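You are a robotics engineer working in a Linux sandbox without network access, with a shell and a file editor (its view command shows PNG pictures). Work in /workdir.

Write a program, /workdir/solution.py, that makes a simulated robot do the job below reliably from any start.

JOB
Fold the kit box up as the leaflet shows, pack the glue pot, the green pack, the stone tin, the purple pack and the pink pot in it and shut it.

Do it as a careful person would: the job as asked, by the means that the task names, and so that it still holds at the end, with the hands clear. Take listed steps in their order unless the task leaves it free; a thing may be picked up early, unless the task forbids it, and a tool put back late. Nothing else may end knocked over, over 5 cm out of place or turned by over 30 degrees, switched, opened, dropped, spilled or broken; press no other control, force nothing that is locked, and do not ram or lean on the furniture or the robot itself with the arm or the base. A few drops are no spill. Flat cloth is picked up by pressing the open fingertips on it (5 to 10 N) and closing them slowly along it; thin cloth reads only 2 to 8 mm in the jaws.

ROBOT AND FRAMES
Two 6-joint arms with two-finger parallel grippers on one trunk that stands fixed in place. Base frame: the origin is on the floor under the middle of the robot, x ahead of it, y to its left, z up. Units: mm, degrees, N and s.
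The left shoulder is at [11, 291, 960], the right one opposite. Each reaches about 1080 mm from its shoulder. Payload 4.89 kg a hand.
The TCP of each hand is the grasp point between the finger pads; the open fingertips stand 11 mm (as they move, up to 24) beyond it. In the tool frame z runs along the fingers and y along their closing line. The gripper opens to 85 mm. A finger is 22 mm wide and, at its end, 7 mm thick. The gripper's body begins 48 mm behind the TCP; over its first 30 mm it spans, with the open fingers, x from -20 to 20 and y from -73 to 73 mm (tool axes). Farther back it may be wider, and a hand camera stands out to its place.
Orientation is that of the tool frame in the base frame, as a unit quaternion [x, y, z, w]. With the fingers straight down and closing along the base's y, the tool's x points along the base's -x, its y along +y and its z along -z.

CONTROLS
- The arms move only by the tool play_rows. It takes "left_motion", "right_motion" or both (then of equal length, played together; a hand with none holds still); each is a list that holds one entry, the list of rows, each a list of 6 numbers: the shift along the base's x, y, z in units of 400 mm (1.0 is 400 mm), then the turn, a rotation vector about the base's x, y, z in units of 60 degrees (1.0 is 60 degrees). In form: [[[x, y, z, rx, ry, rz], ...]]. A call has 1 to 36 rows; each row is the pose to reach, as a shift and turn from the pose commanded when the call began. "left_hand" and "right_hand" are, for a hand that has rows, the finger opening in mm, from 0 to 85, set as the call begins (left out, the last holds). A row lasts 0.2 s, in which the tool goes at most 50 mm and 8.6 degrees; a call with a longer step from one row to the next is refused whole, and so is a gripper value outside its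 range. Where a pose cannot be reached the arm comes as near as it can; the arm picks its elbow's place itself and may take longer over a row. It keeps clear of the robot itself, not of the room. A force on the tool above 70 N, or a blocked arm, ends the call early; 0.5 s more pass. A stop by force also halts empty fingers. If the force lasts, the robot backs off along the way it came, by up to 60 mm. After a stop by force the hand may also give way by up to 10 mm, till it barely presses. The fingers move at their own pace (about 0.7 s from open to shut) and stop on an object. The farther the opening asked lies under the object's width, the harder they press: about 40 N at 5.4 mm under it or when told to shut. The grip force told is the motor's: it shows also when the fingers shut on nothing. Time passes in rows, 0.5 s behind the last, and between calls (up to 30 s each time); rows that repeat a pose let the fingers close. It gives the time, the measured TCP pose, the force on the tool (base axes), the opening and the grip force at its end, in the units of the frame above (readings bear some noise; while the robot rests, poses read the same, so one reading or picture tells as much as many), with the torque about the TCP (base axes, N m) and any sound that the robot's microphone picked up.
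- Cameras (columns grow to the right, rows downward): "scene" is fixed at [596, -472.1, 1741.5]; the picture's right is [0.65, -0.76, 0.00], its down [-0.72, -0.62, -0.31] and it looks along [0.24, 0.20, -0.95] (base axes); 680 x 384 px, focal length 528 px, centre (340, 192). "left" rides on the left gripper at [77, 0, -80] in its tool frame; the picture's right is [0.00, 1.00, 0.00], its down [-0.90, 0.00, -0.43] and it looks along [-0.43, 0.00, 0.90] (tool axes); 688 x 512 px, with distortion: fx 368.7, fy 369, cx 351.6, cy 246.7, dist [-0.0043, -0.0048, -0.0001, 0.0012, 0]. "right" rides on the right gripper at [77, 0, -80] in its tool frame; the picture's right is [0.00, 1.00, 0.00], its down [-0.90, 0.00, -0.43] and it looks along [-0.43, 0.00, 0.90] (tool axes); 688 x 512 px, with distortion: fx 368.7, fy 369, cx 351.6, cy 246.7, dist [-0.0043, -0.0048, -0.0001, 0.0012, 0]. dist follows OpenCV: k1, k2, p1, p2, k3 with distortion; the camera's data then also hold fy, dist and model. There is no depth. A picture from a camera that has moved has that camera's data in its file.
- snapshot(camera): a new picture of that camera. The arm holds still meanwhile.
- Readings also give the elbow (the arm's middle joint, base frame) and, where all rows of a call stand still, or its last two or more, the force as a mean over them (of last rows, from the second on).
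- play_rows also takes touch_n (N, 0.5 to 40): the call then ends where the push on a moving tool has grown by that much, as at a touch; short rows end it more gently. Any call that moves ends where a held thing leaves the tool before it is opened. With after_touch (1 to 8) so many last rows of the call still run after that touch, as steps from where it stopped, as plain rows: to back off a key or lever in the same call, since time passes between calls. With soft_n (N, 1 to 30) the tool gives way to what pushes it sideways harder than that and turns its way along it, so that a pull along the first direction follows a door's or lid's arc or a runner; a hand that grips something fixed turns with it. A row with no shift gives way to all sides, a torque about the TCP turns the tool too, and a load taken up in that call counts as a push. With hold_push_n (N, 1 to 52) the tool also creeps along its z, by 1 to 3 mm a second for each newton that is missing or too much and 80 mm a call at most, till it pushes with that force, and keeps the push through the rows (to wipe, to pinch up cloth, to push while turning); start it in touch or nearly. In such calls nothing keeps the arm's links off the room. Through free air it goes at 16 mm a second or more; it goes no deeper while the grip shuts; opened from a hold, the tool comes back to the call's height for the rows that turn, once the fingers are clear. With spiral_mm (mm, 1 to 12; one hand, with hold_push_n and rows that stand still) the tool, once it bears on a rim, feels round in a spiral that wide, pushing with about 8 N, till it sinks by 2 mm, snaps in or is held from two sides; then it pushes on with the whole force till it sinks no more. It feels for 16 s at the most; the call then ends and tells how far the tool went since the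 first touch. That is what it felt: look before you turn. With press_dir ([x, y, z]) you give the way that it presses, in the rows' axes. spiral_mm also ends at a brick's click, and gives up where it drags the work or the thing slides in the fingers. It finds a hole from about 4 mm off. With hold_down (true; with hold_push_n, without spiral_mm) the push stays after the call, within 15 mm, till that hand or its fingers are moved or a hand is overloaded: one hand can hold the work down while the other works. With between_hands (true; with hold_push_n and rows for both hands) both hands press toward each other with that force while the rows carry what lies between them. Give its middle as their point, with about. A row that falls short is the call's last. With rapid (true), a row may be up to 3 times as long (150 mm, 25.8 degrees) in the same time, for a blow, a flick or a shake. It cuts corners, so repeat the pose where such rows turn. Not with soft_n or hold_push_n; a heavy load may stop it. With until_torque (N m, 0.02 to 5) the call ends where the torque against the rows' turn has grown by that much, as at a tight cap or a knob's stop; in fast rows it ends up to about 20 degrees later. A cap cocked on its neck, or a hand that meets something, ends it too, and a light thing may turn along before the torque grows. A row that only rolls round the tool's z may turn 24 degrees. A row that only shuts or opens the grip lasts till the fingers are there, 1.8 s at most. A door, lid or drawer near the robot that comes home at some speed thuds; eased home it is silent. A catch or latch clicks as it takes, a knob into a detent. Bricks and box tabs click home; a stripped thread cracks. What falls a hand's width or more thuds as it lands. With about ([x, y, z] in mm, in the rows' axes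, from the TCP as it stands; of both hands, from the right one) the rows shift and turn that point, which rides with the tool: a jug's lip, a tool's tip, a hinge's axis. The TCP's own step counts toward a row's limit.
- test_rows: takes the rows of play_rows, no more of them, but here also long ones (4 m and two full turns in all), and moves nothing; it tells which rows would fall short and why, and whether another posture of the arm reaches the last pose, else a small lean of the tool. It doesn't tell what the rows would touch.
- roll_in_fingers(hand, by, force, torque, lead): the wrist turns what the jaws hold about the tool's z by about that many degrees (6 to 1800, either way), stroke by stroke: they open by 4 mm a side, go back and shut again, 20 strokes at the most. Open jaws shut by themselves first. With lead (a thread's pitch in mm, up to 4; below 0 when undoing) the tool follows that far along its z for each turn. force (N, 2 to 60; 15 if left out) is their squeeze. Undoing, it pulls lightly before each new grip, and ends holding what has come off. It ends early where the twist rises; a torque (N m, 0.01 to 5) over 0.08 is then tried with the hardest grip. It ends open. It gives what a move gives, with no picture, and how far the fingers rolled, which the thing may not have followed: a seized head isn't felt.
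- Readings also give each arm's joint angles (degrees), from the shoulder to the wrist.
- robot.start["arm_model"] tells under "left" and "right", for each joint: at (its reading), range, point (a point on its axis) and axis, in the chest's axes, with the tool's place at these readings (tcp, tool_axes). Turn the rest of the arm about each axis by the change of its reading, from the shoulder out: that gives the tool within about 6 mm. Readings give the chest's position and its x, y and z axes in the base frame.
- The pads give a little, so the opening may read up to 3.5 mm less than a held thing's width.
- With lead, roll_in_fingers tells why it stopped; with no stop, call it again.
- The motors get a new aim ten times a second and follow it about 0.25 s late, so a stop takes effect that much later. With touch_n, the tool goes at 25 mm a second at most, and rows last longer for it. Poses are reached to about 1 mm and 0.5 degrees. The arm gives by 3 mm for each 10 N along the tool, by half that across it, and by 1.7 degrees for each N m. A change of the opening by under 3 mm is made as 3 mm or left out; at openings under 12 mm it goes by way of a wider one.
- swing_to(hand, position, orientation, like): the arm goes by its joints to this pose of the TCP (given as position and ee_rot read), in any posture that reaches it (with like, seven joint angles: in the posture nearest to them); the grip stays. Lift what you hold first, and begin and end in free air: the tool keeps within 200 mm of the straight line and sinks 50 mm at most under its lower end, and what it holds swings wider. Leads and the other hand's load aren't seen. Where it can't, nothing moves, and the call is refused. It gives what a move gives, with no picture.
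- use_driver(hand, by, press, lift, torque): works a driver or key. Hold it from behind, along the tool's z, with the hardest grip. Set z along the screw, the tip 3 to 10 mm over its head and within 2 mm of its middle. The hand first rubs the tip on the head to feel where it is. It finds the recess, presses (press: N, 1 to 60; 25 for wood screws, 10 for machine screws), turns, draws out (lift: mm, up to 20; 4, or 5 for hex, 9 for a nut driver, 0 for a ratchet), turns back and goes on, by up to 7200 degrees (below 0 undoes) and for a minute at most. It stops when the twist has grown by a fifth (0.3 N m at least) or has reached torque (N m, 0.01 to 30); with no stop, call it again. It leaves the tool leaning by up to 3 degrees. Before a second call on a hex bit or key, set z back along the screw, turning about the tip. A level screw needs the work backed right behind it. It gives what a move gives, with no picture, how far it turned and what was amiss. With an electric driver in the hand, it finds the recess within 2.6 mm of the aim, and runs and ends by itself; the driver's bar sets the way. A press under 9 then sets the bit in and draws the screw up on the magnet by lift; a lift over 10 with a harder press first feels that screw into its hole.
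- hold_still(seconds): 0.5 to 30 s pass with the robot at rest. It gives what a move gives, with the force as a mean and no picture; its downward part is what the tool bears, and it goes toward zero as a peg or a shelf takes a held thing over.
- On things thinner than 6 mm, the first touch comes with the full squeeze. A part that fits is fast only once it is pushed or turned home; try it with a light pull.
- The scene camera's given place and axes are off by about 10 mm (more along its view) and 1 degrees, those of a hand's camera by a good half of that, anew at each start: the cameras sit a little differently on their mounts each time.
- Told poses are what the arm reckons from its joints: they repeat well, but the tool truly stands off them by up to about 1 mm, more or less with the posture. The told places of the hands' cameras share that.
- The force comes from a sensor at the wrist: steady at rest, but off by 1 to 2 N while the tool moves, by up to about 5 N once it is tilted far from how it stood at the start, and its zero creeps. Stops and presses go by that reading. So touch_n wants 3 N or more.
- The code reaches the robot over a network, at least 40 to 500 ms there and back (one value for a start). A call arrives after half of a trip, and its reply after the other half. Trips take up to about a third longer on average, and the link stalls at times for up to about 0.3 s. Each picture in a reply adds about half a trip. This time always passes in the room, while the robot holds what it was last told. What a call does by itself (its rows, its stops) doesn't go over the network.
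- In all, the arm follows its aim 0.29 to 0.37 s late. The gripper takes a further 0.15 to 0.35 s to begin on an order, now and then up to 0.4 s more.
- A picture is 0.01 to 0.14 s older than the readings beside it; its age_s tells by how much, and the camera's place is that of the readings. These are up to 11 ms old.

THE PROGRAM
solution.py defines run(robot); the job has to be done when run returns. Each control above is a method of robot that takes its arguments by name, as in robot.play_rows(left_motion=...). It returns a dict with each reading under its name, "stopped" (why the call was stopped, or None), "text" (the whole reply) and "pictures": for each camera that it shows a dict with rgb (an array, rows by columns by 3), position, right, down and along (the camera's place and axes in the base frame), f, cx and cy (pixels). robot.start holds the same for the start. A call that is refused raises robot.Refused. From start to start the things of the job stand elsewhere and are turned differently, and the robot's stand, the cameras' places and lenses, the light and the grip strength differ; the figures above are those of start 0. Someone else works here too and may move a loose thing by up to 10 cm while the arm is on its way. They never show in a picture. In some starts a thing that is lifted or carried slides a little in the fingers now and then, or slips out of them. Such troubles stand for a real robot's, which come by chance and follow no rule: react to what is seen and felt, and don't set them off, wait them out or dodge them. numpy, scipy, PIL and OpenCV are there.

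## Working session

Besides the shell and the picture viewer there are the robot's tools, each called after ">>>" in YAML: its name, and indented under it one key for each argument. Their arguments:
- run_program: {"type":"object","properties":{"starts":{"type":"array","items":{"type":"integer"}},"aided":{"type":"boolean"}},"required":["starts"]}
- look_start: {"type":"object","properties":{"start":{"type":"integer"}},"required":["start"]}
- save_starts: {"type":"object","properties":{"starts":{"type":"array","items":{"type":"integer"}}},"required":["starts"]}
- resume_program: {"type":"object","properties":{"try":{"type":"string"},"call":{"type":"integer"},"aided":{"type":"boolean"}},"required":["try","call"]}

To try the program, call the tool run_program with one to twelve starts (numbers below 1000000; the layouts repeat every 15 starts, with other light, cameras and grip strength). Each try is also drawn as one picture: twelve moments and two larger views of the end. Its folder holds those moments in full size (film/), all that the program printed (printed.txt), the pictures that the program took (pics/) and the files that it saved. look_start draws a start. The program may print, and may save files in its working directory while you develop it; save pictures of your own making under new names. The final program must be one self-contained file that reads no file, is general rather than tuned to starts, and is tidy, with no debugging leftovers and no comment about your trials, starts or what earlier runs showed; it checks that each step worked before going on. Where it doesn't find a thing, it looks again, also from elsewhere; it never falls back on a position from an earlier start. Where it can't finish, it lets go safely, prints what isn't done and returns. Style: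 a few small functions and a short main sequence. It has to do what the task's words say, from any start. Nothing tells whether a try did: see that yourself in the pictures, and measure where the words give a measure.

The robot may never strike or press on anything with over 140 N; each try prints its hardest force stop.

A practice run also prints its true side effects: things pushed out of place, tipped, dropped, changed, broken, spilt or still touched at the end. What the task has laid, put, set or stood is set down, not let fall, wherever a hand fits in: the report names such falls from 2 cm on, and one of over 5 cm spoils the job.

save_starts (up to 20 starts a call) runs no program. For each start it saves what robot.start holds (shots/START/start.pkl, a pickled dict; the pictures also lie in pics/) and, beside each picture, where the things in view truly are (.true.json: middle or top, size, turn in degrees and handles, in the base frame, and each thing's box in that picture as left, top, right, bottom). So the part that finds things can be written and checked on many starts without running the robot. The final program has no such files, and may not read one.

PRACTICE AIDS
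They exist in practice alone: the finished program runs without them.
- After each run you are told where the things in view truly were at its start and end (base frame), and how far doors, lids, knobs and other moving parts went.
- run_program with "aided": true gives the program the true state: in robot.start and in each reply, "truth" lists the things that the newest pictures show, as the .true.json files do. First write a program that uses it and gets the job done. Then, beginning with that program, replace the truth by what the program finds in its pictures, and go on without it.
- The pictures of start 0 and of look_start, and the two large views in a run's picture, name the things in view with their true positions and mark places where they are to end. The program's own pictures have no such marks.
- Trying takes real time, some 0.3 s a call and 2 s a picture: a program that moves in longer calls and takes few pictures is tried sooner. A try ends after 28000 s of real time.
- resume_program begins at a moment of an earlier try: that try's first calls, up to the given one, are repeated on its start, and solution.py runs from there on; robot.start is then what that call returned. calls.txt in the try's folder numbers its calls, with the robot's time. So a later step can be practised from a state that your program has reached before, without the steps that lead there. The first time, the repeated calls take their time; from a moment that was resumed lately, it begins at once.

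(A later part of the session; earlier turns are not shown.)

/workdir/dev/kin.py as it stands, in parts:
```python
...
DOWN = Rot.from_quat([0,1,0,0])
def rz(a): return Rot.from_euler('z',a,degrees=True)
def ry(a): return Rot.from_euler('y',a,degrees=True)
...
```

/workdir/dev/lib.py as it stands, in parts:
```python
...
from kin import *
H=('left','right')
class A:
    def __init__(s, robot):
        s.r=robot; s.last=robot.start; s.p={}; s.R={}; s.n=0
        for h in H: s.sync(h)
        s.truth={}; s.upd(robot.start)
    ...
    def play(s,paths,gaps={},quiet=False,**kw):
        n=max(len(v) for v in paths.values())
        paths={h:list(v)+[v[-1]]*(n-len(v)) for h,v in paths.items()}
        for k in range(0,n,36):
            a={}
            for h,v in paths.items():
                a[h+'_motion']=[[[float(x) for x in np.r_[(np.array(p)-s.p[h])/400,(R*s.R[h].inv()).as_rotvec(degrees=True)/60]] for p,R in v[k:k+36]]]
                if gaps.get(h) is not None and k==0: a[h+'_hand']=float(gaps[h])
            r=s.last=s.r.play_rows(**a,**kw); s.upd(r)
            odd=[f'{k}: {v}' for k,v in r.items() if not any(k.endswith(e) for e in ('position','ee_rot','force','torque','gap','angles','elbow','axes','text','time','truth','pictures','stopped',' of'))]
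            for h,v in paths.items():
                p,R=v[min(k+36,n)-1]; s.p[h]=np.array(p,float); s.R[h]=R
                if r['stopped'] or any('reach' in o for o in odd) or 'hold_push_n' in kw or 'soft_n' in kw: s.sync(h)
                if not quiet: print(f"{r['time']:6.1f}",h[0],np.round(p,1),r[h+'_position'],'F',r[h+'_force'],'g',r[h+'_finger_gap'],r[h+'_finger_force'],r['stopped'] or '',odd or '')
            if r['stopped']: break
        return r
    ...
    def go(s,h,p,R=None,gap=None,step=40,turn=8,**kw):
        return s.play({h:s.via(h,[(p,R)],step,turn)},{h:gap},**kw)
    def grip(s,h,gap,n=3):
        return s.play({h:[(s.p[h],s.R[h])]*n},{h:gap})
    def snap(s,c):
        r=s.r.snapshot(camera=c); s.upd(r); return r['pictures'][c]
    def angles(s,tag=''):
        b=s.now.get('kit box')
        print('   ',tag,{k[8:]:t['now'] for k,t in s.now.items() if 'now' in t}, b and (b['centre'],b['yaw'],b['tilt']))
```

View /tmp/a.png

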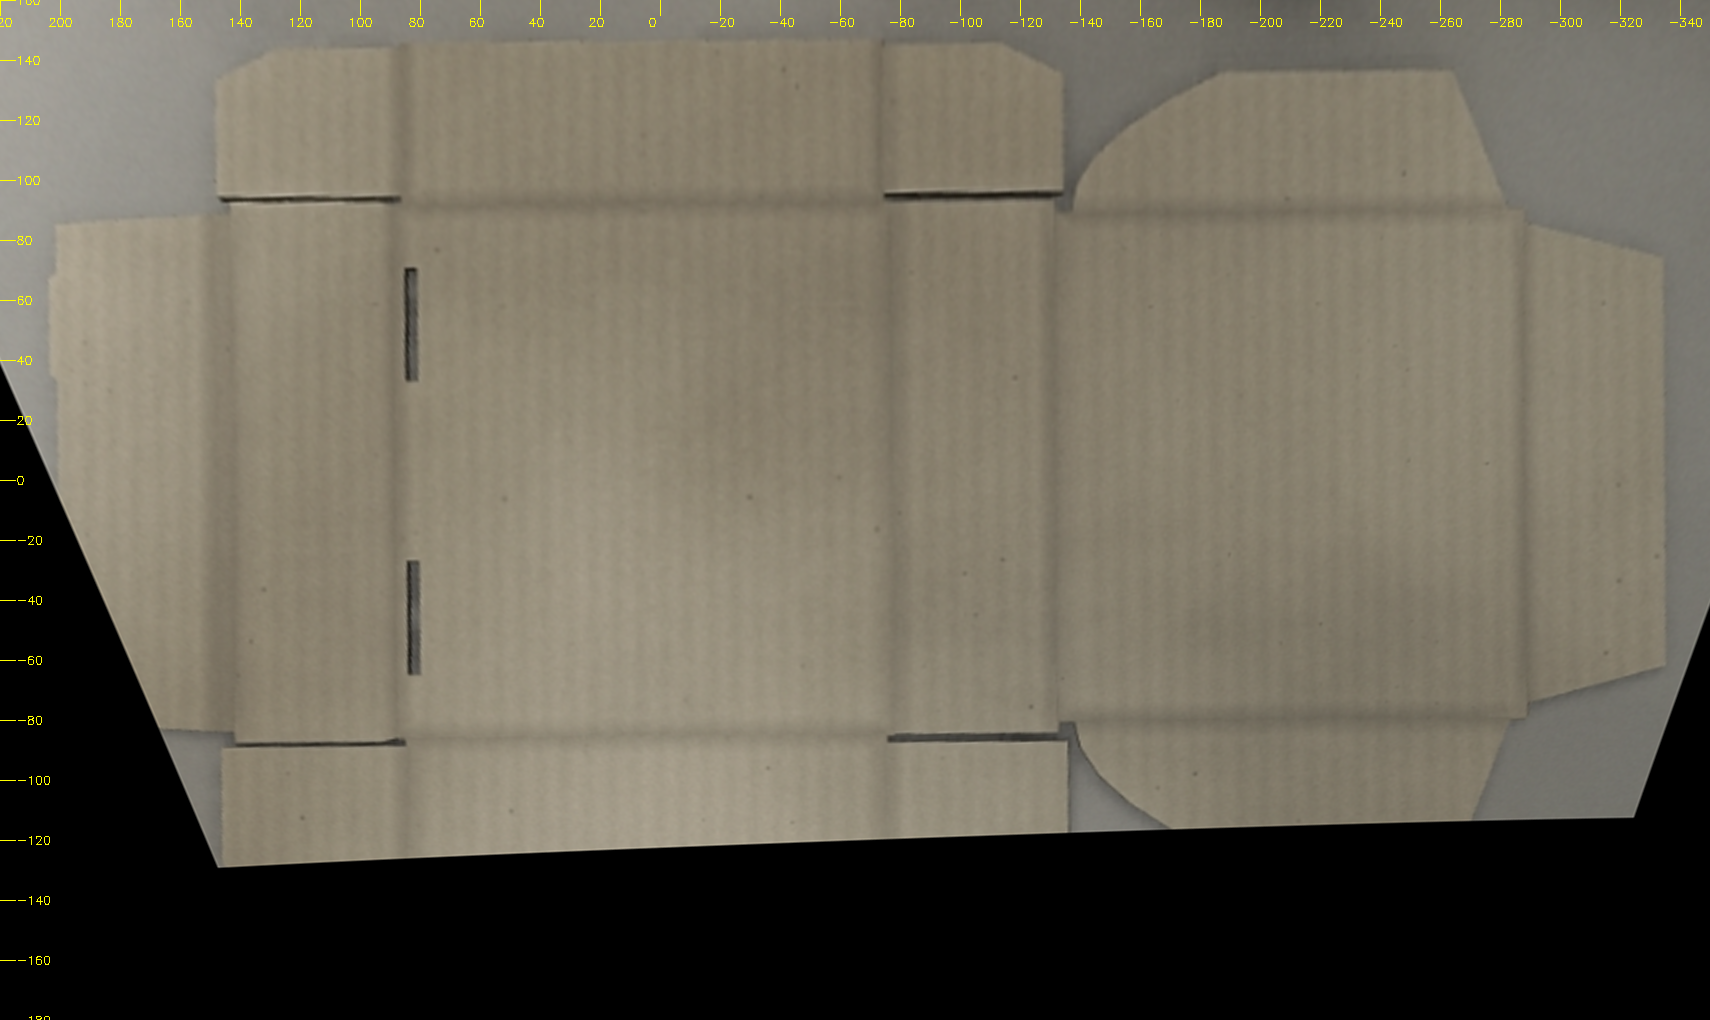

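View /tmp/c.png

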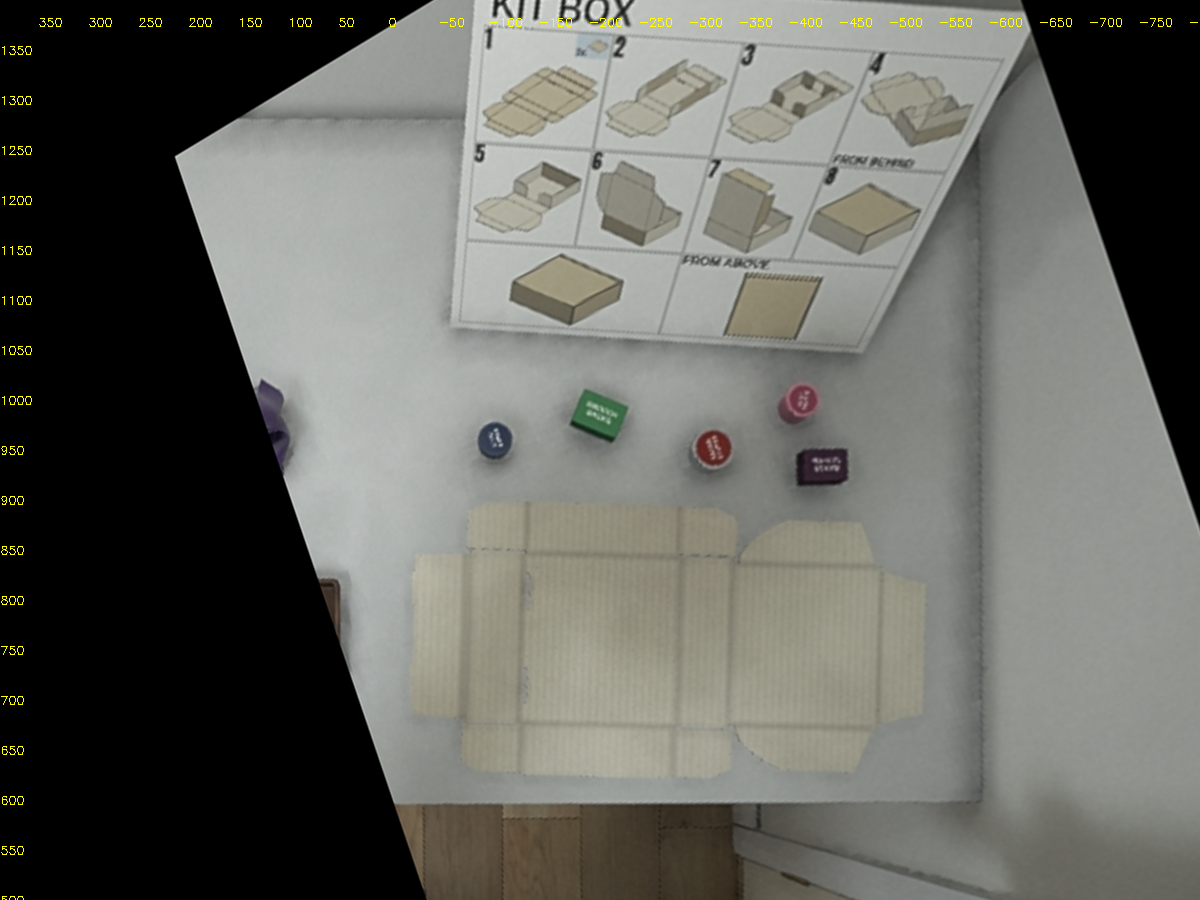

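```bash
cd /workdir; cat >> dev/lib.py <<'E'
def ori(az,tilt,roll=0): return rz(az)*ry(-tilt)*rz(roll)*DOWN
def tcp(tip,R,off=(0,0,24)): return np.array(tip,float)-R.apply(off)
class Box:
    def __init__(s,t): s.o=np.array(list(t['centre'][:2])+[740.]); s.a=(t['yaw']%360)-180; s.R=rz(s.a)
    def __call__(s,x,y,z): return s.o+s.R.apply([x,y,z])
E
cat > solution.py <<'E'
import sys; sys.path.insert(0,'/workdir/dev')
from lib import *
def run(robot):
    a=A(robot); B=Box(a.truth['kit box'])
    # views of the gripper
    a.go('left',[600,0,950],ori(-90,65,0),gap=85)
    a.go('right',[600,-230,850],ori(-90,0,0),gap=85); a.snap('left')
    a.grip('right',0); a.snap('left'); a.snap('right')
    a.go('right',[600,-230,850],ori(0,0,0),gap=0); a.snap('left')
    a.grip('right',85); a.snap('left')
    a.go('left',[600,50,950],ori(-42,0,0),gap=0)
    RL=ori(-42,25,0)
    a.go('right',[560,-260,850],ori(0,0,0),gap=0)
    a.go('left',tcp(B(20,20,40),RL),RL)
    a.go('left',tcp(B(20,20,-10),RL),RL,touch_n=10)
    robot.hold_still(seconds=.5)
    a.grip('left',None)
    RR=B.R*ori(0,0,0)
    a.go('right',tcp(B(-158,-20,30),RR),RR)
    a.go('right',tcp(B(-158,-20,-10),RR),RR,touch_n=3)
    a.grip('right',None)
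    a.go('right',a.p['right']+[0,0,.5]); a.snap('right')
    a.go('right',a.p['right']+B.R.apply([20,0,0]),step=2,touch_n=4); a.snap('scene'); a.angles()
    for i in range(8):
        a.go('right',a.p['right']+B.R.apply([1+i*.3,0,3]),step=2); a.snap('scene'); a.angles()
    a.snap('right'); a.snap('left')
E
```

```text
(no output)
```

>>> run_program:
  starts: [7]
  aided: true

```text
start 7: the program ran to its end; ended at 44 s after 41 calls; force stops 0; side effects: kit box is still touched; picture: runs/004_start7/film.png
truly, at the start (base frame, mm): kit box middle [762.0, -203.0, 741.0], turned 178.0 degrees; glue pot middle [957.0, -94.0, 756.0], turned -161.0 degrees; kit box inside top [762.0, -204.0, 742.0], turned 178.0 degrees; green pack middle [986.0, -201.0, 750.0], turned -113.0 degrees; stone tin middle [951.0, -314.0, 750.0], turned 17.0 degrees; purple pack middle [934.0, -426.0, 751.0], turned 91.0 degrees; pink pot middle [998.0, -401.0, 753.0], turned -7.0 degrees; kit box right back ear middle [646.0, -306.0, 741.0], turned to 0.0 degrees (shut 90.0, open 0.0); kit box right lid wing middle [652.0, -412.0, 741.0], turned to 0.0 degrees (shut 90.0, open 0.0); kit box right side middle [649.0, -199.0, 741.0], turned to -0.0 degrees (shut 90.0, open 0.0); kit box right front ear middle [653.0, -92.0, 741.0], turned to -0.0 degrees (shut 90.0, open 0.0); brown tray middle [730.0, 153.0, 751.0], turned -90.0 degrees; kit box inner wall middle [767.0, -38.0, 741.0], turned to -0.0 degrees (shut 90.0, open 0.0); kit box wall top middle [766.0, -67.0, 741.0], turned to -0.0 degrees (shut 90.0, open 0.0); kit box lid middle [755.0, -412.0, 741.0], turned to 0.0 degrees (shut 90.0, open 0.0); kit box back wall middle [758.0, -310.0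, 741.0], turned to -0.0 degrees (shut 90.0, open 0.0)
truly, at the end (base frame, mm): kit box middle [775.0, -204.0, 741.0], turned 177.0 degrees; glue pot middle [957.0, -94.0, 756.0], turned -161.0 degrees; kit box inside top [775.0, -206.0, 743.0], turned 177.0 degrees; green pack middle [986.0, -201.0, 750.0], turned -113.0 degrees; stone tin middle [951.0, -314.0, 750.0], turned 17.0 degrees; purple pack middle [934.0, -426.0, 751.0], turned 91.0 degrees; pink pot middle [998.0, -401.0, 753.0], turned -7.0 degrees; kit box right side middle [662.0, -199.0, 741.0], turned to 0.1 degrees (shut 90.0, open 0.0); kit box front wall middle [780.0, -97.0, 741.0], turned to 0.0 degrees (shut 90.0, open 0.0); kit box right back ear middle [657.0, -305.0, 741.0], turned to 0.0 degrees (shut 90.0, open 0.0); kit box wall top middle [781.0, -68.0, 741.0], turned to -0.0 degrees (shut 90.0, open 0.0); kit box left side middle [887.0, -210.0, 741.0], turned to 0.0 degrees (shut 90.0, open 0.0); kit box back wall middle [770.0, -311.0, 741.0], turned to -0.0 degrees (shut 90.0, open 0.0); kit box right front ear middle [668.0, -92.0, 741.0], turned to 0.0 degrees (shut 90.0, open 0.0); kit box inner wall middle [783.0, -40.0, 741.0], turned to -0.0 degrees (shut 90.0, open 0.0); kit box left front ear middle [892.0, -103.0, 741.0], turned to 0.0 degrees (shut 90.0, open 0.0)
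truly, parts that move: kit box right back ear turns from 90 (shut) to 0 (open) degrees: 0 at the start, 0 to 0 on the way, 0 at the end; kit box right lid wing turns from 90 (shut) to 0 (open) degrees: 0 at the start, 0 to 0 on the way, 0 at the end; kit box right side turns from 90 (shut) to 0 (open) degrees: -0 at the start, -0 to 0.1 on the way, 0.1 at the end; kit box right front ear turns from 90 (shut) to 0 (open) degrees: -0 at the start, -0 to -0 on the way, 0 at the end; kit box inner wall turns from 90 (shut) to 0 (open) degrees: -0 at the start, -0 to -0 on the way, -0 at the end; kit box wall top turns from 90 (shut) to 0 (open) degrees: -0 at the start, -0 to -0 on the way, -0 at the end; kit box lid turns from 90 (shut) to 0 (open) degrees: 0 at the start, 0 to 0 on the way, 0 at the end; kit box back wall turns from 90 (shut) to 0 (open) degrees: -0 at the start, -0 to -0 on the way, -0 at the end
0, 0)
  35.6 r [ 624.2 -218.   767.1] [624.7, -218.1, 766.7] F [0.6, -0.5, -0.1] g 0.0 32.6  
     {'right side': 0.1, 'front wall': 0.0, 'right back ear': 0.0, 'wall top': -0.0, 'left side': 0.0, 'right front ear': 0.0, 'back wall': -0.0, 'inner wall': -0.0, 'left front ear': 0.0} ([775.0, -204.0, 741.0], 177.0, 0)
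  36.7 r [ 625.5 -218.1  770.1] [625.7, -217.5, 769.7] F [0.3, -0.7, -0.6] g 0.0 33.4  
     {'right side': 0.1, 'front wall': 0.0, 'right back ear': 0.0, 'wall top': -0.0, 'left side': 0.0, 'right front ear': 0.0, 'back wall': -0.0, 'inner wall': -0.0, 'left front ear': 0.0} ([775.0, -204.0, 741.0], 177.0, 0)
  37.9 r [ 627.1 -218.1  773.1] [627.0, -218.1, 772.7] F [-0.2, 0.7, -0.2] g 0.0 33.6  
     {'right side': 0.1, 'front wall': 0.0, 'right back ear': 0.0, 'wall top': -0.0, 'left side': 0.0, 'right front ear': 0.0, 'back wall': -0.0, 'inner wall': -0.0, 'left front ear': 0.0} ([775.0, -204.0, 741.0], 177.0, 0)
  39.0 r [ 629.  -218.2  776.1] [629.2, -218.8, 775.8] F [0.0, -0.4, -0.4] g 0.0 32.4  
     {'right side': 0.1, 'front wall': 0.0, 'right back ear': 0.0, 'wall top': -0.0, 'left side': 0.0, 'right front ear': 0.0, 'back wall': -0.0, 'inner wall': -0.0, 'left front ear': 0.0} ([775.0, -204.0, 741.0], 177.0, 0)
  40.2 r [ 631.2 -218.3  779.1] [630.9, -218.3, 778.6] F [0.1, -0.7, -0.5] g 0.0 33.3  
     {'right side': 0.1, 'front wall': 0.0, 'right back ear': 0.0, 'wall top': -0.0, 'left side': 0.0, 'right front ear': 0.0, 'back wall': -0.0, 'inner wall': -0.0, 'left front ear': 0.0} ([775.0, -204.0, 741.0], 177.0, 0)
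  41.3 r [ 633.7 -218.4  782.1] [633.3, -218.8, 781.9] F [1.0, -0.3, -0.4] g 0.0 33.1  
     {'right side': 0.1, 'front wall': 0.0, 'right back ear': 0.0, 'wall top': -0.0, 'left side': 0.0, 'right front ear': 0.0, 'back wall': -0.0, 'inner wall': -0.0, 'left front ear': 0.0} ([775.0, -204.0, 741.0], 177.0, 0)
  42.7 r [ 636.5 -218.5  785.1] [636.8, -218.5, 785.3] F [0.9, -0.3, 0.0] g 0.0 32.9  
     {'right side': 0.1, 'front wall': 0.0, 'right back ear': 0.0, 'wall top': -0.0, 'left side': 0.0, 'back wall': -0.0, 'right front ear': 0.0, 'inner wall': -0.0, 'left front ear': 0.0} ([775.0, -204.0, 741.0], 177.0, 0)
  44.0 r [ 639.6 -218.6  788.1] [639.8, -218.5, 788.1] F [0.6, -0.9, 0.0] g 0.0 32.6  
     {'right side': 0.1, 'front wall': 0.0, 'right back ear': 0.0, 'wall top': -0.0, 'left side': 0.0, 'back wall': -0.0, 'right front ear': 0.0, 'inner wall': -0.0, 'left front ear': 0.0} ([775.0, -204.0, 741.0], 177.0, 0)
```

```bash
cd /workdir; head -22 runs/004_start7/printed.txt | cut -c1-300; cat > dev/mont.py <<'E'
import sys,cv2,glob,numpy as np
# usage: mont.py run pattern first last cols scale
run,pat=sys.argv[1:3]; a,b,cols=map(int,sys.argv[3:6]); sc=float(sys.argv[6]) if len(sys.argv)>6 else 1
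d=glob.glob(f'/workdir/runs/{run}*')[0]
f=sorted(x for p in pat.split(',') for x in glob.glob(f'{d}/pics/*{p}.png'))
f=f[a:b] if b else f[a:]
ims=[]
for x in f:
    im=cv2.imread(x)
    if 'scene' not in x: im=im[::-1,::-1]
    o=np.zeros((512 if pat!='scene' else 384,688,3),np.uint8); o[:im.shape[0],:im.shape[1]]=im
    o=cv2.resize(o,None,fx=sc,fy=sc,interpolation=cv2.INTER_CUBIC if sc>1 else cv2.INTER_AREA)
    cv2.putText(o,x.split('/')[-1][:-4],(5,18),0,.6,(0,255,255),2); ims.append(o)
while len(ims)%cols: ims.append(ims[0]*0)
cv2.imwrite(sys.argv[7] if len(sys.argv)>7 else '/tmp/a.png',np.vstack([np.hstack(ims[i:i+cols]) for i in range(0,len(ims),cols)]))
E
python3 dev/mont.py 004 left,right 2 0 3 1
```

```text
   3.5 l [600.   0. 950.] [600.0, 0.4, 950.3] F [0.3, -0.8, 0.0] g 85.1 0.1  
   6.5 r [ 600. -230.  850.] [600.1, -230.3, 849.9] F [0.6, -0.8, 0.2] g 85.1 0.1  
   8.7 r [ 600. -230.  850.] [600.0, -230.2, 849.9] F [0.4, -0.8, 0.1] g 0.0 33.0  
  11.9 r [ 600. -230.  850.] [599.9, -230.0, 850.2] F [0.8, -0.2, 0.0] g 0.0 33.6  
  14.1 r [ 600. -230.  850.] [599.8, -230.0, 850.3] F [0.7, -0.4, 0.1] g 84.7 0.1  
  16.8 l [600.  50. 950.] [599.4, 50.0, 950.3] F [-0.2, -0.7, -0.4] g 0.0 30.6  
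  18.9 r [ 560. -260.  850.] [560.0, -259.9, 850.3] F [0.0, 0.2, -0.7] g 0.0 32.9  
  21.3 l [ 775.1 -176.9  801.8] [774.6, -176.6, 802.2] F [0.6, 0.4, 0.3] g 0.0 30.0  
  23.8 l [ 775.1 -176.9  751.8] [774.9, -176.3, 769.0] F [-0.2, 0.3, 2.2] g 0.0 31.5 stopped in row 2 (left hand): the force on the tool changed by as much as was asked; the commanded pose now lies on the row's line, as far along as the tool got ["stopped in row 2 (left hand): the force on the tool 
  26.1 l [ 774.9 -176.3  769. ] [774.9, -176.3, 769.0] F [0.1, 0.3, 0.8] g 0.0 30.8  
  27.4 r [ 603.4 -217.5  794. ] [603.4, -217.3, 794.6] F [-0.6, -1.0, 0.2] g 0.0 33.4  
  29.6 r [ 603.4 -217.5  754. ] [603.2, -217.3, 763.6] F [0.7, -0.8, 0.7] g 0.0 32.8 stopped in row 1 (right hand): the force on the tool changed by as much as was asked; the commanded pose now lies on the row's line, as far along as the tool got ["stopped in row 1 (right hand): the force on the too
  30.9 r [ 603.2 -217.3  763.6] [603.2, -217.3, 763.6] F [0.4, -0.7, 0.1] g 0.0 33.2  
  31.7 r [ 603.2 -217.3  764.1] [603.2, -217.3, 763.6] F [0.5, -0.7, 0.3] g 0.0 33.2  
  34.5 r [ 623.2 -218.   764.1] [623.4, -218.4, 763.7] F [0.2, 0.0, 0.3] g 0.0 33.1  
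     {'right side': -0.0, 'front wall': 0.0, 'right back ear': 0.0, 'wall top': -0.0, 'left side': 0.0, 'right front ear': 0.0, 'back wall': -0.0, 'inner wall': -0.0, 'left front ear': 0.0} ([774.0, -204.0, 741.0], 177.0, 0)
  35.6 r [ 624.2 -218.   767.1] [624.7, -218.1, 766.7] F [0.6, -0.5, -0.1] g 0.0 32.6  
     {'right side': 0.1, 'front wall': 0.0, 'right back ear': 0.0, 'wall top': -0.0, 'left side': 0.0, 'right front ear': 0.0, 'back wall': -0.0, 'inner wall': -0.0, 'left front ear': 0.0} ([775.0, -204.0, 741.0], 177.0, 0)
  36.7 r [ 625.5 -218.1  770.1] [625.7, -217.5, 769.7] F [0.3, -0.7, -0.6] g 0.0 33.4  
     {'right side': 0.1, 'front wall': 0.0, 'right back ear': 0.0, 'wall top': -0.0, 'left side': 0.0, 'right front ear': 0.0, 'back wall': -0.0, 'inner wall': -0.0, 'left front ear': 0.0} ([775.0, -204.0, 741.0], 177.0, 0)
  37.9 r [ 627.1 -218.1  773.1] [627.0, -218.1, 772.7] F [-0.2, 0.7, -0.2] g 0.0 33.6  
     {'right side': 0.1, 'front wall': 0.0, 'right back ear': 0.0, 'wall top': -0.0, 'left side': 0.0, 'right front ear': 0.0, 'back wall': -0.0, 'inner wall': -0.0, 'left front ear': 0.0} ([775.0, -204.0, 741.0], 177.0, 0)
```

View /tmp/a.png

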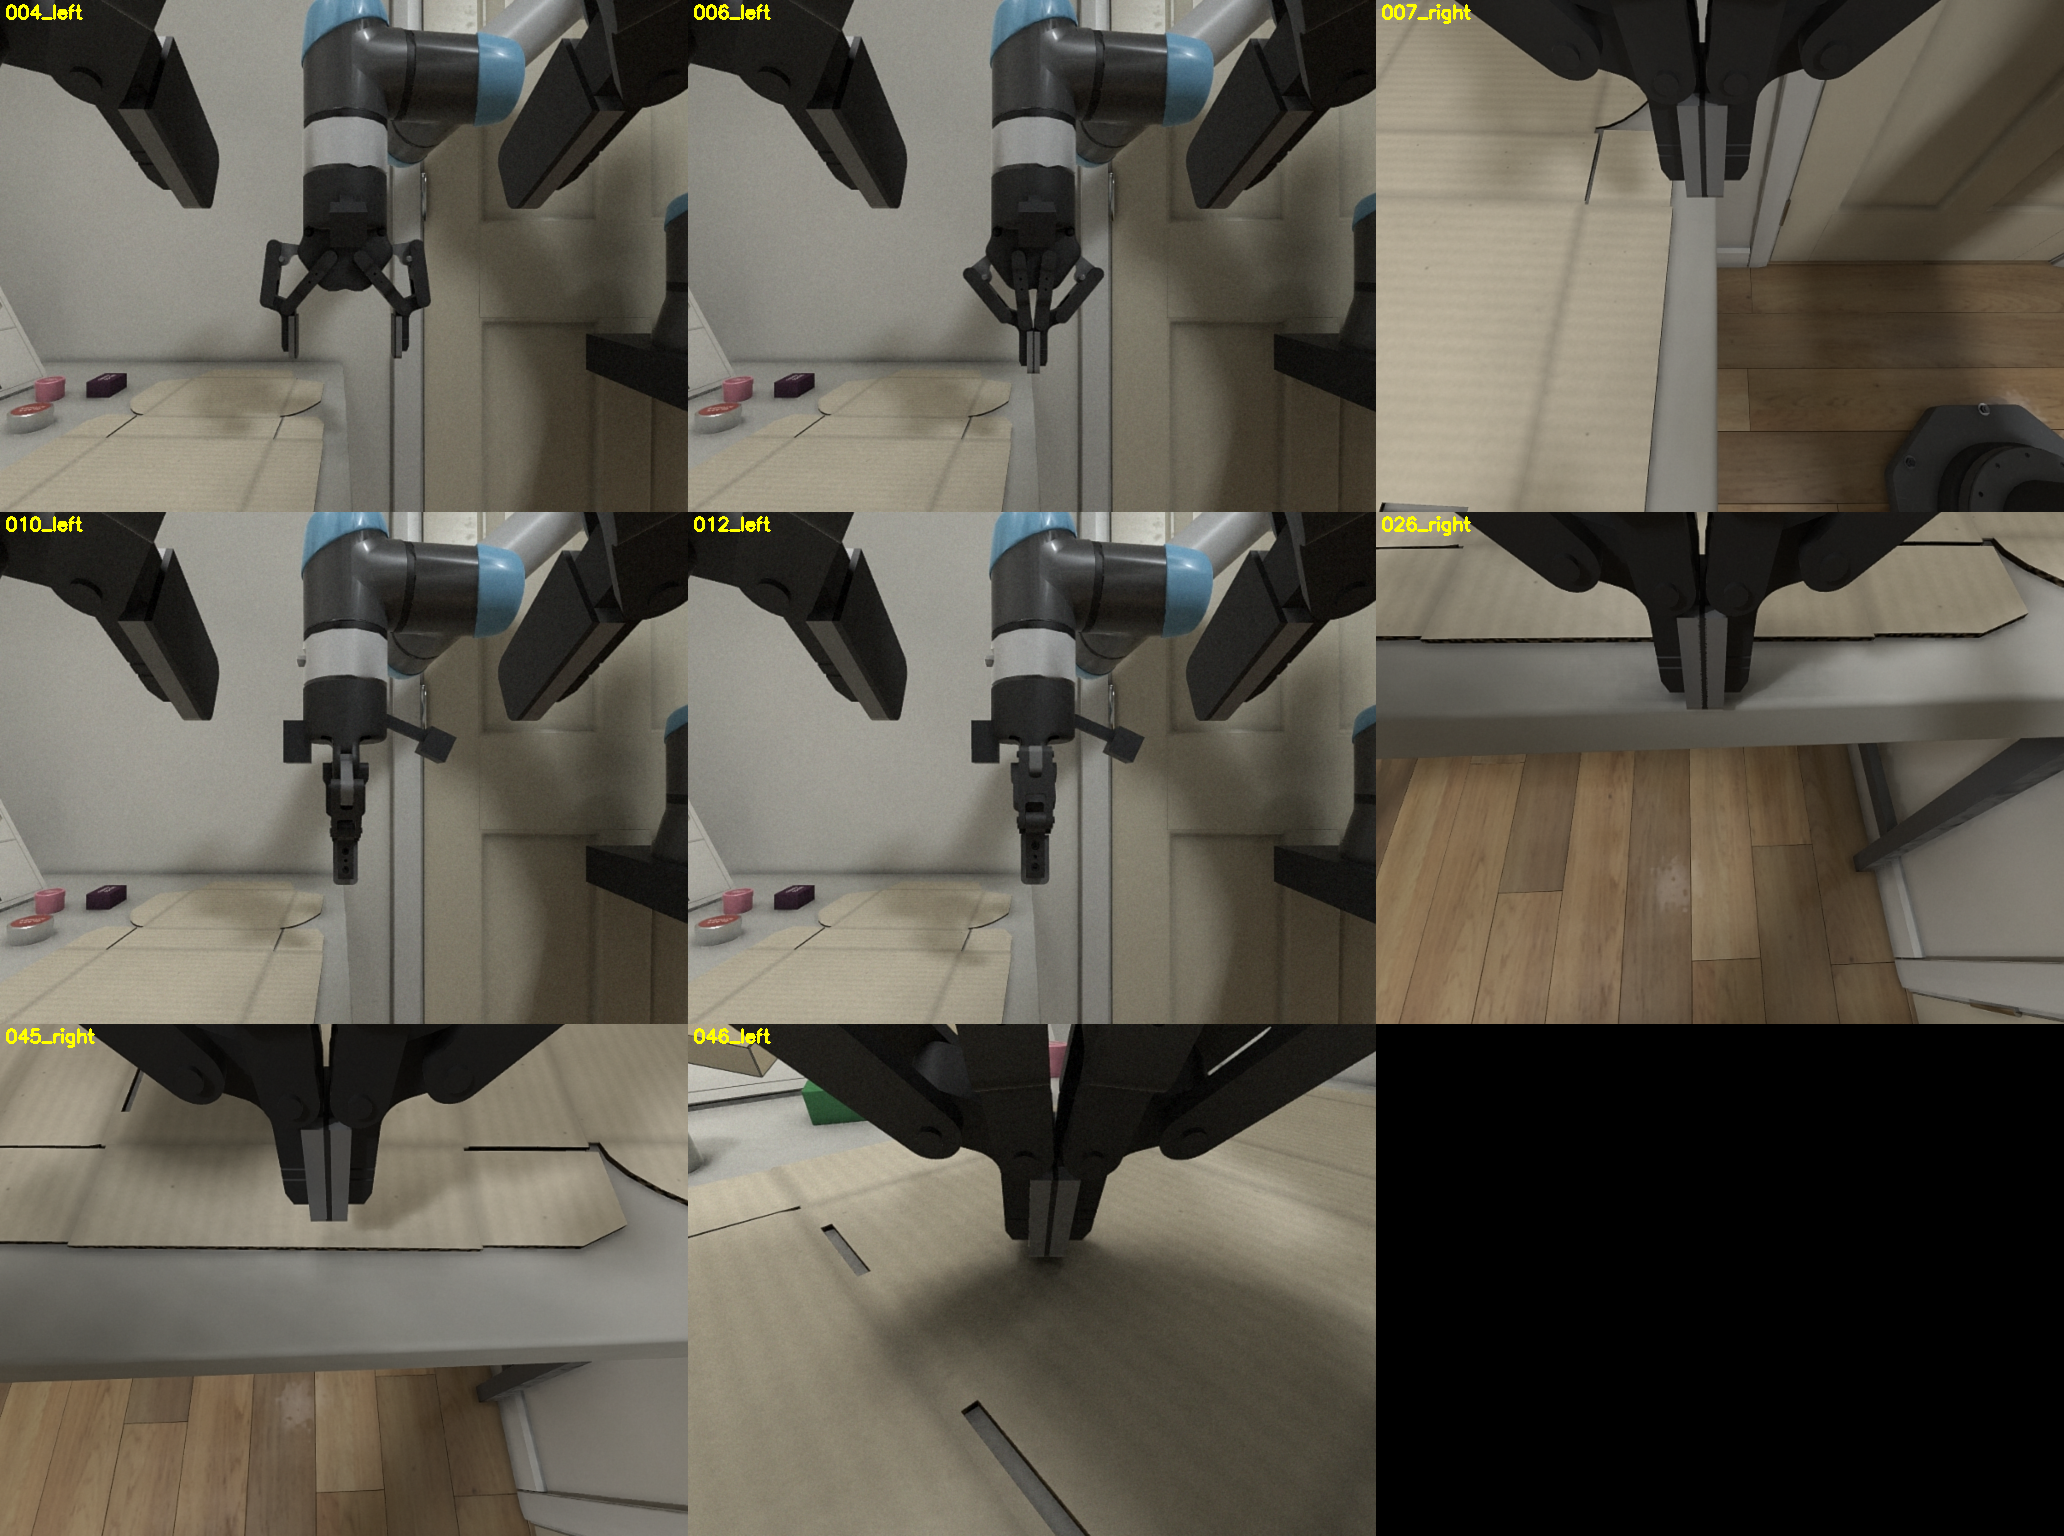

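```bash
cd /workdir; sed -i "s/r\['stopped'\] or '',odd or '')/(r['stopped'] or '')[:70],[o[:150] for o in odd if not o.startswith('stopped')] or '')/" dev/lib.py
cat > solution.py <<'E'
import sys; sys.path.insert(0,'/workdir/dev')
from lib import *
def run(robot):
    a=A(robot); B=Box(a.truth['kit box'])
    RL=ori(-42,25,0)
    a.go('right',[560,-260,850],ori(0,0,0),gap=0)
    a.go('left',tcp(B(40,20,20),RL),RL,gap=0)
    a.go('left',tcp(B(40,20,-10),RL),RL,touch_n=5)
    for i in range(3): a.go('left',a.p['left']+[0,0,-2])
    RR=B.R*ori(0,0,0)
    a.go('right',tcp(B(-156,20,30),RR),RR)
    a.go('right',tcp(B(-156,20,0.4),RR),RR,step=10)
    a.go('right',tcp(B(-152,20,0.4),RR),RR,step=10)
    for i in range(4):
        a.go('right',a.p['right']+B.R.apply([1,0,0])); a.angles()
    for i in range(8):
        a.go('right',a.p['right']+B.R.apply([.3+i*.2,0,2]),step=2); a.angles()
    a.snap('right'); a.snap('left'); print(a.last['text'])
E
```

```text
(no output)
```

>>> run_program:
  starts: [7]
  aided: true

```text
start 7: the program ran to its end; ended at 24 s after 23 calls; force stops 0; side effects: kit box is still touched; picture: runs/005_start7/film.png
truly, at the start (base frame, mm): kit box middle [762.0, -203.0, 741.0], turned 178.0 degrees; glue pot middle [957.0, -94.0, 756.0], turned -161.0 degrees; kit box inside top [762.0, -204.0, 742.0], turned 178.0 degrees; green pack middle [986.0, -201.0, 750.0], turned -113.0 degrees; stone tin middle [951.0, -314.0, 750.0], turned 17.0 degrees; purple pack middle [934.0, -426.0, 751.0], turned 91.0 degrees; pink pot middle [998.0, -401.0, 753.0], turned -7.0 degrees; kit box right back ear middle [646.0, -306.0, 741.0], turned to 0.0 degrees (shut 90.0, open 0.0); kit box right lid wing middle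 [652.0, -412.0, 741.0], turned to 0.0 degrees (shut 90.0, open 0.0); kit box right side middle [649.0, -199.0, 741.0], turned to -0.0 degrees (shut 90.0, open 0.0); kit box right front ear middle [653.0, -92.0, 741.0], turned to -0.0 degrees (shut 90.0, open 0.0); brown tray middle [730.0, 153.0, 751.0], turned -90.0 degrees; kit box inner wall middle [767.0, -38.0, 741.0], turned to -0.0 degrees (shut 90.0, open 0.0); kit box wall top middle [766.0, -67.0, 741.0], turned to -0.0 degrees (shut 90.0, open 0.0); kit box lid middle [755.0, -412.0, 741.0], turned to 0.0 degrees (shut 90.0, open 0.0); kit box back wall middle [758.0, -310.0, 741.0], turned to -0.0 degrees (shut 90.0, open 0.0)
truly, at the end (base frame, mm): kit box middle [762.0, -203.0, 741.0], turned 178.0 degrees; glue pot middle [957.0, -94.0, 756.0], turned -161.0 degrees; kit box inside top [762.0, -204.0, 742.0], turned 178.0 degrees; green pack middle [986.0, -201.0, 750.0], turned -113.0 degrees; stone tin middle [951.0, -314.0, 750.0], turned 17.0 degrees; purple pack middle [934.0, -426.0, 751.0], turned 91.0 degrees; pink pot middle [998.0, -401.0, 753.0], turned -7.0 degrees; kit box right side middle [650.0, -199.0, 741.0], turned to 0.1 degrees (shut 90.0, open 0.0); kit box left side middle [875.0, -207.0, 741.0], turned to 0.0 degrees (shut 90.0, open 0.0); kit box front wall middle [766.0, -96.0, 741.0], turned to 0.0 degrees (shut 90.0, open 0.0); kit box right front ear middle [653.0, -93.0, 741.0], turned to 0.0 degrees (shut 90.0, open 0.0); kit box left front ear middle [878.0, -100.0, 741.0], turned to 0.0 degrees (shut 90.0, open 0.0); kit box wall top middle [767.0, -67.0, 741.0], turned to -0.0 degrees (shut 90.0, open 0.0); kit box right back ear middle [647.0, -306.0, 741.0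], turned to 0.0 degrees (shut 90.0, open 0.0); kit box back wall middle [759.0, -310.0, 741.0], turned to 0.0 degrees (shut 90.0, open 0.0); kit box inner wall middle [767.0, -38.0, 741.0], turned to -0.0 degrees (shut 90.0, open 0.0)
truly, parts that move: kit box right back ear turns from 90 (shut) to 0 (open) degrees: 0 at the start, 0 to 0 on the way, 0 at the end; kit box right lid wing turns from 90 (shut) to 0 (open) degrees: 0 at the start, 0 to 0 on the way, 0 at the end; kit box right side turns from 90 (shut) to 0 (open) degrees: -0 at the start, -0 to 0.1 on the way, 0.1 at the end; kit box right front ear turns from 90 (shut) to 0 (open) degrees: -0 at the start, -0 to -0 on the way, 0 at the end; kit box inner wall turns from 90 (shut) to 0 (open) degrees: -0 at the start, -0 to -0 on the way, -0 at the end; kit box wall top turns from 90 (shut) to 0 (open) degrees: -0 at the start, -0 to -0 on the way, -0 at the end; kit box lid turns from 90 (shut) to 0 (open) degrees: 0 at the start, 0 to 0 on the way, 0 at the end; kit box back wall turns from 90 (shut) to 0 (open) degrees: -0 at the start, -0 to -0 on the way, 0 at the end
all': 0.0, 'right front ear': 0.0, 'left front ear': 0.0, 'wall top': -0.0, 'right back ear': 0.0, 'back wall': 0.0, 'inner wall': -0.0} ([762.0, -203.0, 741.0], 178.0, 0)
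  20.0 r [ 617.2 -177.9  772.4] [616.4, -177.7, 772.3] F [-0.1, -0.2, -0.6] g 0.0 32.8  
     {'right side': 0.1, 'left side': 0.0, 'front wall': 0.0, 'right front ear': 0.0, 'left front ear': 0.0, 'wall top': -0.0, 'right back ear': 0.0, 'back wall': 0.0, 'inner wall': -0.0} ([762.0, -203.0, 741.0], 178.0, 0)
  21.1 r [ 618.3 -178.   774.4] [617.4, -178.4, 774.6] F [-0.1, -0.1, -0.9] g 0.0 33.3  
     {'right side': 0.1, 'left side': 0.0, 'front wall': 0.0, 'right front ear': 0.0, 'left front ear': 0.0, 'wall top': -0.0, 'right back ear': 0.0, 'back wall': 0.0, 'inner wall': -0.0} ([762.0, -203.0, 741.0], 178.0, 0)
  22.1 r [ 619.6 -178.   776.4] [619.2, -178.5, 777.1] F [0.1, -0.3, -0.5] g 0.0 32.6  
     {'right side': 0.1, 'left side': 0.0, 'front wall': 0.0, 'right front ear': 0.0, 'left front ear': 0.0, 'wall top': -0.0, 'right back ear': 0.0, 'back wall': 0.0, 'inner wall': -0.0} ([762.0, -203.0, 741.0], 178.0, 0)
  23.1 r [ 621.1 -178.1  778.4] [621.0, -177.7, 778.7] F [0.6, -0.6, -0.3] g 0.0 32.8  
     {'right side': 0.1, 'left side': 0.0, 'front wall': 0.0, 'right front ear': 0.0, 'left front ear': 0.0, 'wall top': -0.0, 'right back ear': 0.0, 'back wall': 0.0, 'inner wall': -0.0} ([762.0, -203.0, 741.0], 178.0, 0)
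  24.2 r [ 622.8 -178.1  780.4] [621.9, -178.0, 781.0] F [0.8, -0.3, -0.3] g 0.0 32.7  
     {'right side': 0.1, 'left side': 0.0, 'front wall': 0.0, 'right front ear': 0.0, 'left front ear': 0.0, 'wall top': -0.0, 'right back ear': 0.0, 'back wall': 0.0, 'inner wall': -0.0} ([762.0, -203.0, 741.0], 178.0, 0)
time: 24.2
left_position: [795.2, -177.8, 768.6]
left_ee_rot: [0.348, 0.912, -0.078, 0.204]
left_force: [-1.5, 1.6, 9.9]
left_ft_torque: [0.0, 0.08, -0.01]
left_finger_gap: 0.0
left_finger_force: 31.4
left_joint angles: [29.6, 67.6, 0.0, 49.0, 141.4, 84.8, -11.0]
left_elbow: [398.0, 220.0, 1122.0]
right_position: [621.9, -178.0, 781.0]
right_ee_rot: [0.02, 1.0, -0.002, 0.001]
right_force: [0.8, -0.3, -0.3]
right_ft_torque: [0.04, 0.12, 0.0]
right_finger_gap: 0.0
right_finger_force: 32.7
right_joint angles: [10.7, 33.6, 0.0, 104.4, 138.0, 90.2, 13.0]
right_elbow: [289.9, -368.9, 1314.0]
right joints allow a turn about the tool's z of: [160.0, -180.0]
chest position: [-0.3, 0.2, 960.0]
chest axes: [[1.0, 0.0, 0.0003], [0.0, 1.0, -0.0001], [-0.0003, 0.0001, 1.0]]
```

```bash
cd /workdir; cut -c1-260 runs/005*/printed.txt
```

```text
   1.9 r [ 560. -260.  850.] [559.9, -260.3, 850.1] F [0.2, 0.3, -0.4] g 0.0 33.3  
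   4.7 l [ 795.1 -177.6  781.8] [795.1, -177.7, 781.5] F [-0.1, 0.5, 0.7] g 0.0 33.4  
   6.2 l [ 795.1 -177.6  751.8] [795.0, -177.7, 768.9] F [-0.1, 0.3, 1.1] g 0.0 31.0 stopped in row 1 (left hand): the force on the tool changed by as much 
   7.1 l [ 795.  -177.7  766.9] [794.9, -177.7, 768.8] F [-0.6, 1.0, 3.7] g 0.0 30.4  
   7.9 l [ 795.  -177.7  764.9] [794.9, -177.7, 768.7] F [-1.5, 1.6, 6.5] g 0.0 30.0  
   8.8 l [ 795.  -177.7  762.9] [794.9, -177.7, 768.6] F [-2.2, 1.9, 9.8] g 0.0 30.4  
  10.3 r [ 606.8 -177.6  794. ] [606.6, -177.8, 793.9] F [0.3, -1.2, 0.3] g 0.0 33.1  
  11.6 r [ 606.8 -177.6  764.4] [605.8, -177.8, 764.9] F [0.4, -0.9, 0.1] g 0.0 33.3  
  12.4 r [ 610.8 -177.7  764.4] [610.4, -178.0, 764.3] F [0.5, -0.5, 0.3] g 0.0 33.0  
  13.3 r [ 611.8 -177.7  764.4] [611.1, -177.3, 764.3] F [0.7, -0.1, 0.9] g 0.0 33.2  
     {'right side': 0.0, 'left side': 0.0, 'front wall': 0.0, 'right front ear': 0.0, 'left front ear': 0.0, 'wall top': -0.0, 'right back ear': 0.0, 'back wall': 0.0, 'inner wall': -0.0} ([762.0, -203.0, 741.0], 178.0, 0)
  14.1 r [ 612.8 -177.8  764.4] [612.0, -178.2, 764.8] F [0.3, -0.4, 0.5] g 0.0 32.8  
     {'right side': 0.0, 'left side': 0.0, 'front wall': 0.0, 'right front ear': 0.0, 'left front ear': 0.0, 'wall top': -0.0, 'right back ear': 0.0, 'back wall': 0.0, 'inner wall': -0.0} ([762.0, -203.0, 741.0], 178.0, 0)
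  15.0 r [ 613.8 -177.8  764.4] [612.8, -177.6, 764.7] F [0.6, -0.6, -0.3] g 0.0 32.9  
     {'right side': 0.0, 'left side': 0.0, 'front wall': 0.0, 'right front ear': 0.0, 'left front ear': 0.0, 'wall top': -0.0, 'right back ear': 0.0, 'back wall': 0.0, 'inner wall': -0.0} ([762.0, -203.0, 741.0], 178.0, 0)
  15.8 r [ 614.8 -177.8  764.4] [613.4, -178.2, 764.8] F [-1.0, -0.7, 0.0] g 0.0 30.5  
     {'right side': 0.0, 'left side': 0.0, 'front wall': 0.0, 'right front ear': 0.0, 'left front ear': 0.0, 'wall top': -0.0, 'right back ear': 0.0, 'back wall': 0.0, 'inner wall': -0.0} ([762.0, -203.0, 741.0], 178.0, 0)
  16.9 r [ 615.1 -177.9  766.4] [614.4, -177.9, 766.4] F [-0.3, -0.3, -0.3] g 0.0 32.7  
     {'right side': 0.1, 'left side': 0.0, 'front wall': 0.0, 'right front ear': 0.0, 'left front ear': 0.0, 'wall top': -0.0, 'right back ear': 0.0, 'back wall': 0.0, 'inner wall': -0.0} ([762.0, -203.0, 741.0], 178.0, 0)
  17.9 r [ 615.6 -177.9  768.4] [615.1, -178.5, 768.8] F [-0.3, 0.1, -0.7] g 0.0 33.0  
     {'right side': 0.1, 'left side': 0.0, 'front wall': 0.0, 'right front ear': 0.0, 'left front ear': 0.0, 'wall top': -0.0, 'right back ear': 0.0, 'back wall': 0.0, 'inner wall': -0.0} ([762.0, -203.0, 741.0], 178.0, 0)
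  19.0 r [ 616.3 -177.9  770.4] [615.6, -177.9, 771.1] F [-0.3, 0.4, -0.4] g 0.0 33.7  
     {'right side': 0.1, 'left side': 0.0, 'front wall': 0.0, 'right front ear': 0.0, 'left front ear': 0.0, 'wall top': -0.0, 'right back ear': 0.0, 'back wall': 0.0, 'inner wall': -0.0} ([762.0, -203.0, 741.0], 178.0, 0)
  20.0 r [ 617.2 -177.9  772.4] [616.4, -177.7, 772.3] F [-0.1, -0.2, -0.6] g 0.0 32.8  
     {'right side': 0.1, 'left side': 0.0, 'front wall': 0.0, 'right front ear': 0.0, 'left front ear': 0.0, 'wall top': -0.0, 'right back ear': 0.0, 'back wall': 0.0, 'inner wall': -0.0} ([762.0, -203.0, 741.0], 178.0, 0)
  21.1 r [ 618.3 -178.   774.4] [617.4, -178.4, 774.6] F [-0.1, -0.1, -0.9] g 0.0 33.3  
     {'right side': 0.1, 'left side': 0.0, 'front wall': 0.0, 'right front ear': 0.0, 'left front ear': 0.0, 'wall top': -0.0, 'right back ear': 0.0, 'back wall': 0.0, 'inner wall': -0.0} ([762.0, -203.0, 741.0], 178.0, 0)
  22.1 r [ 619.6 -178.   776.4] [619.2, -178.5, 777.1] F [0.1, -0.3, -0.5] g 0.0 32.6  
     {'right side': 0.1, 'left side': 0.0, 'front wall': 0.0, 'right front ear': 0.0, 'left front ear': 0.0, 'wall top': -0.0, 'right back ear': 0.0, 'back wall': 0.0, 'inner wall': -0.0} ([762.0, -203.0, 741.0], 178.0, 0)
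  23.1 r [ 621.1 -178.1  778.4] [621.0, -177.7, 778.7] F [0.6, -0.6, -0.3] g 0.0 32.8  
     {'right side': 0.1, 'left side': 0.0, 'front wall': 0.0, 'right front ear': 0.0, 'left front ear': 0.0, 'wall top': -0.0, 'right back ear': 0.0, 'back wall': 0.0, 'inner wall': -0.0} ([762.0, -203.0, 741.0], 178.0, 0)
  24.2 r [ 622.8 -178.1  780.4] [621.9, -178.0, 781.0] F [0.8, -0.3, -0.3] g 0.0 32.7  
     {'right side': 0.1, 'left side': 0.0, 'front wall': 0.0, 'right front ear': 0.0, 'left front ear': 0.0, 'wall top': -0.0, 'right back ear': 0.0, 'back wall': 0.0, 'inner wall': -0.0} ([762.0, -203.0, 741.0], 178.0, 0)
time: 24.2
left_position: [795.2, -177.8, 768.6]
left_ee_rot: [0.348, 0.912, -0.078, 0.204]
left_force: [-1.5, 1.6, 9.9]
left_ft_torque: [0.0, 0.08, -0.01]
left_finger_gap: 0.0
left_finger_force: 31.4
left_joint angles: [29.6, 67.6, 0.0, 49.0, 141.4, 84.8, -11.0]
left_elbow: [398.0, 220.0, 1122.0]
right_position: [621.9, -178.0, 781.0]
right_ee_rot: [0.02, 1.0, -0.002, 0.001]
right_force: [0.8, -0.3, -0.3]
right_ft_torque: [0.04, 0.12, 0.0]
right_finger_gap: 0.0
right_finger_force: 32.7
right_joint angles: [10.7, 33.6, 0.0, 104.4, 138.0, 90.2, 13.0]
right_elbow: [289.9, -368.9, 1314.0]
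right joints allow a turn about the tool's z of: [160.0, -180.0]
chest position: [-0.3, 0.2, 960.0]
chest axes: [[1.0, 0.0, 0.0003], [0.0, 1.0, -0.0001], [-0.0003, 0.0001, 1.0]]
```

```bash
cd /workdir; python3 - <<'E'
s=open('dev/lib.py').read()
s=s.replace("H=('left','right')","""H=('left','right')
import builtins
def print(*a,**k):
    with open('log.txt','a') as f: builtins.print(*a,file=f)
SH={'right side':'RS','left side':'LS','front wall':'FW','wall top':'WT','inner wall':'IW','back wall':'BW','lid':'LID','lid flap':'FL','right lid wing':'RW','left lid wing':'LW','right front ear':'RF','left front ear':'LF','right back ear':'RB','left back ear':'LB'}""")
s=s.replace("{k[8:]:t['now'] for k,t in s.now.items() if 'now' in t}","' '.join(f\"{v}={s.now['kit box '+k]['now']:.0f}\" for k,v in SH.items() if 'kit box '+k in s.now and abs(s.now['kit box '+k]['now'])>.5)")
s=s.replace("    def angles(","    def ang(s,k): return s.truth['kit box '+{v:k for k,v in SH.items()}[k]]['now']\n    def angles(")
open('dev/lib.py','w').write(s)
E
cat > solution.py <<'E'
import sys; sys.path.insert(0,'/workdir/dev')
from lib import *
def run(robot):
    a=A(robot); B=Box(a.truth['kit box'])
    RL=ori(-42,25,0)
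    a.go('right',[560,-260,850],ori(0,0,0),gap=0)
    a.go('left',tcp(B(50,10,20),RL),RL,gap=0)
    a.go('left',tcp(B(50,10,-10),RL),RL,touch_n=5)
    a.go('left',a.p['left']+[0,0,-12],step=4)
    a.snap('scene')
    for roll,half in ((90,7),(0,8)):
      for pre in (2,4):
        print('roll',roll,'pre',pre)
        RR=B.R*ori(0,0,roll); B=Box(a.truth['kit box'])
        a.go('right',tcp(B(-139-half-4,10,30),RR),RR)
        a.go('right',tcp(B(-139-half-4,10,0),RR),RR,step=10)
        a.go('right',tcp(B(-139-half+pre,10,0),RR),RR,step=2)
        for th in (3,6,10,15,20,30):
            t=np.radians(th)
            a.go('right',tcp(B(-86-(53-pre)*np.cos(t)-half,10,(53-pre)*np.sin(t)),RR),RR,step=1.5); a.angles()
        a.snap('right'); a.snap('scene')
        if a.ang('RS')>10: return
        a.go('right',tcp(B(-139-half-4,10,30),RR),RR)
E
```

```text
(no output)
```

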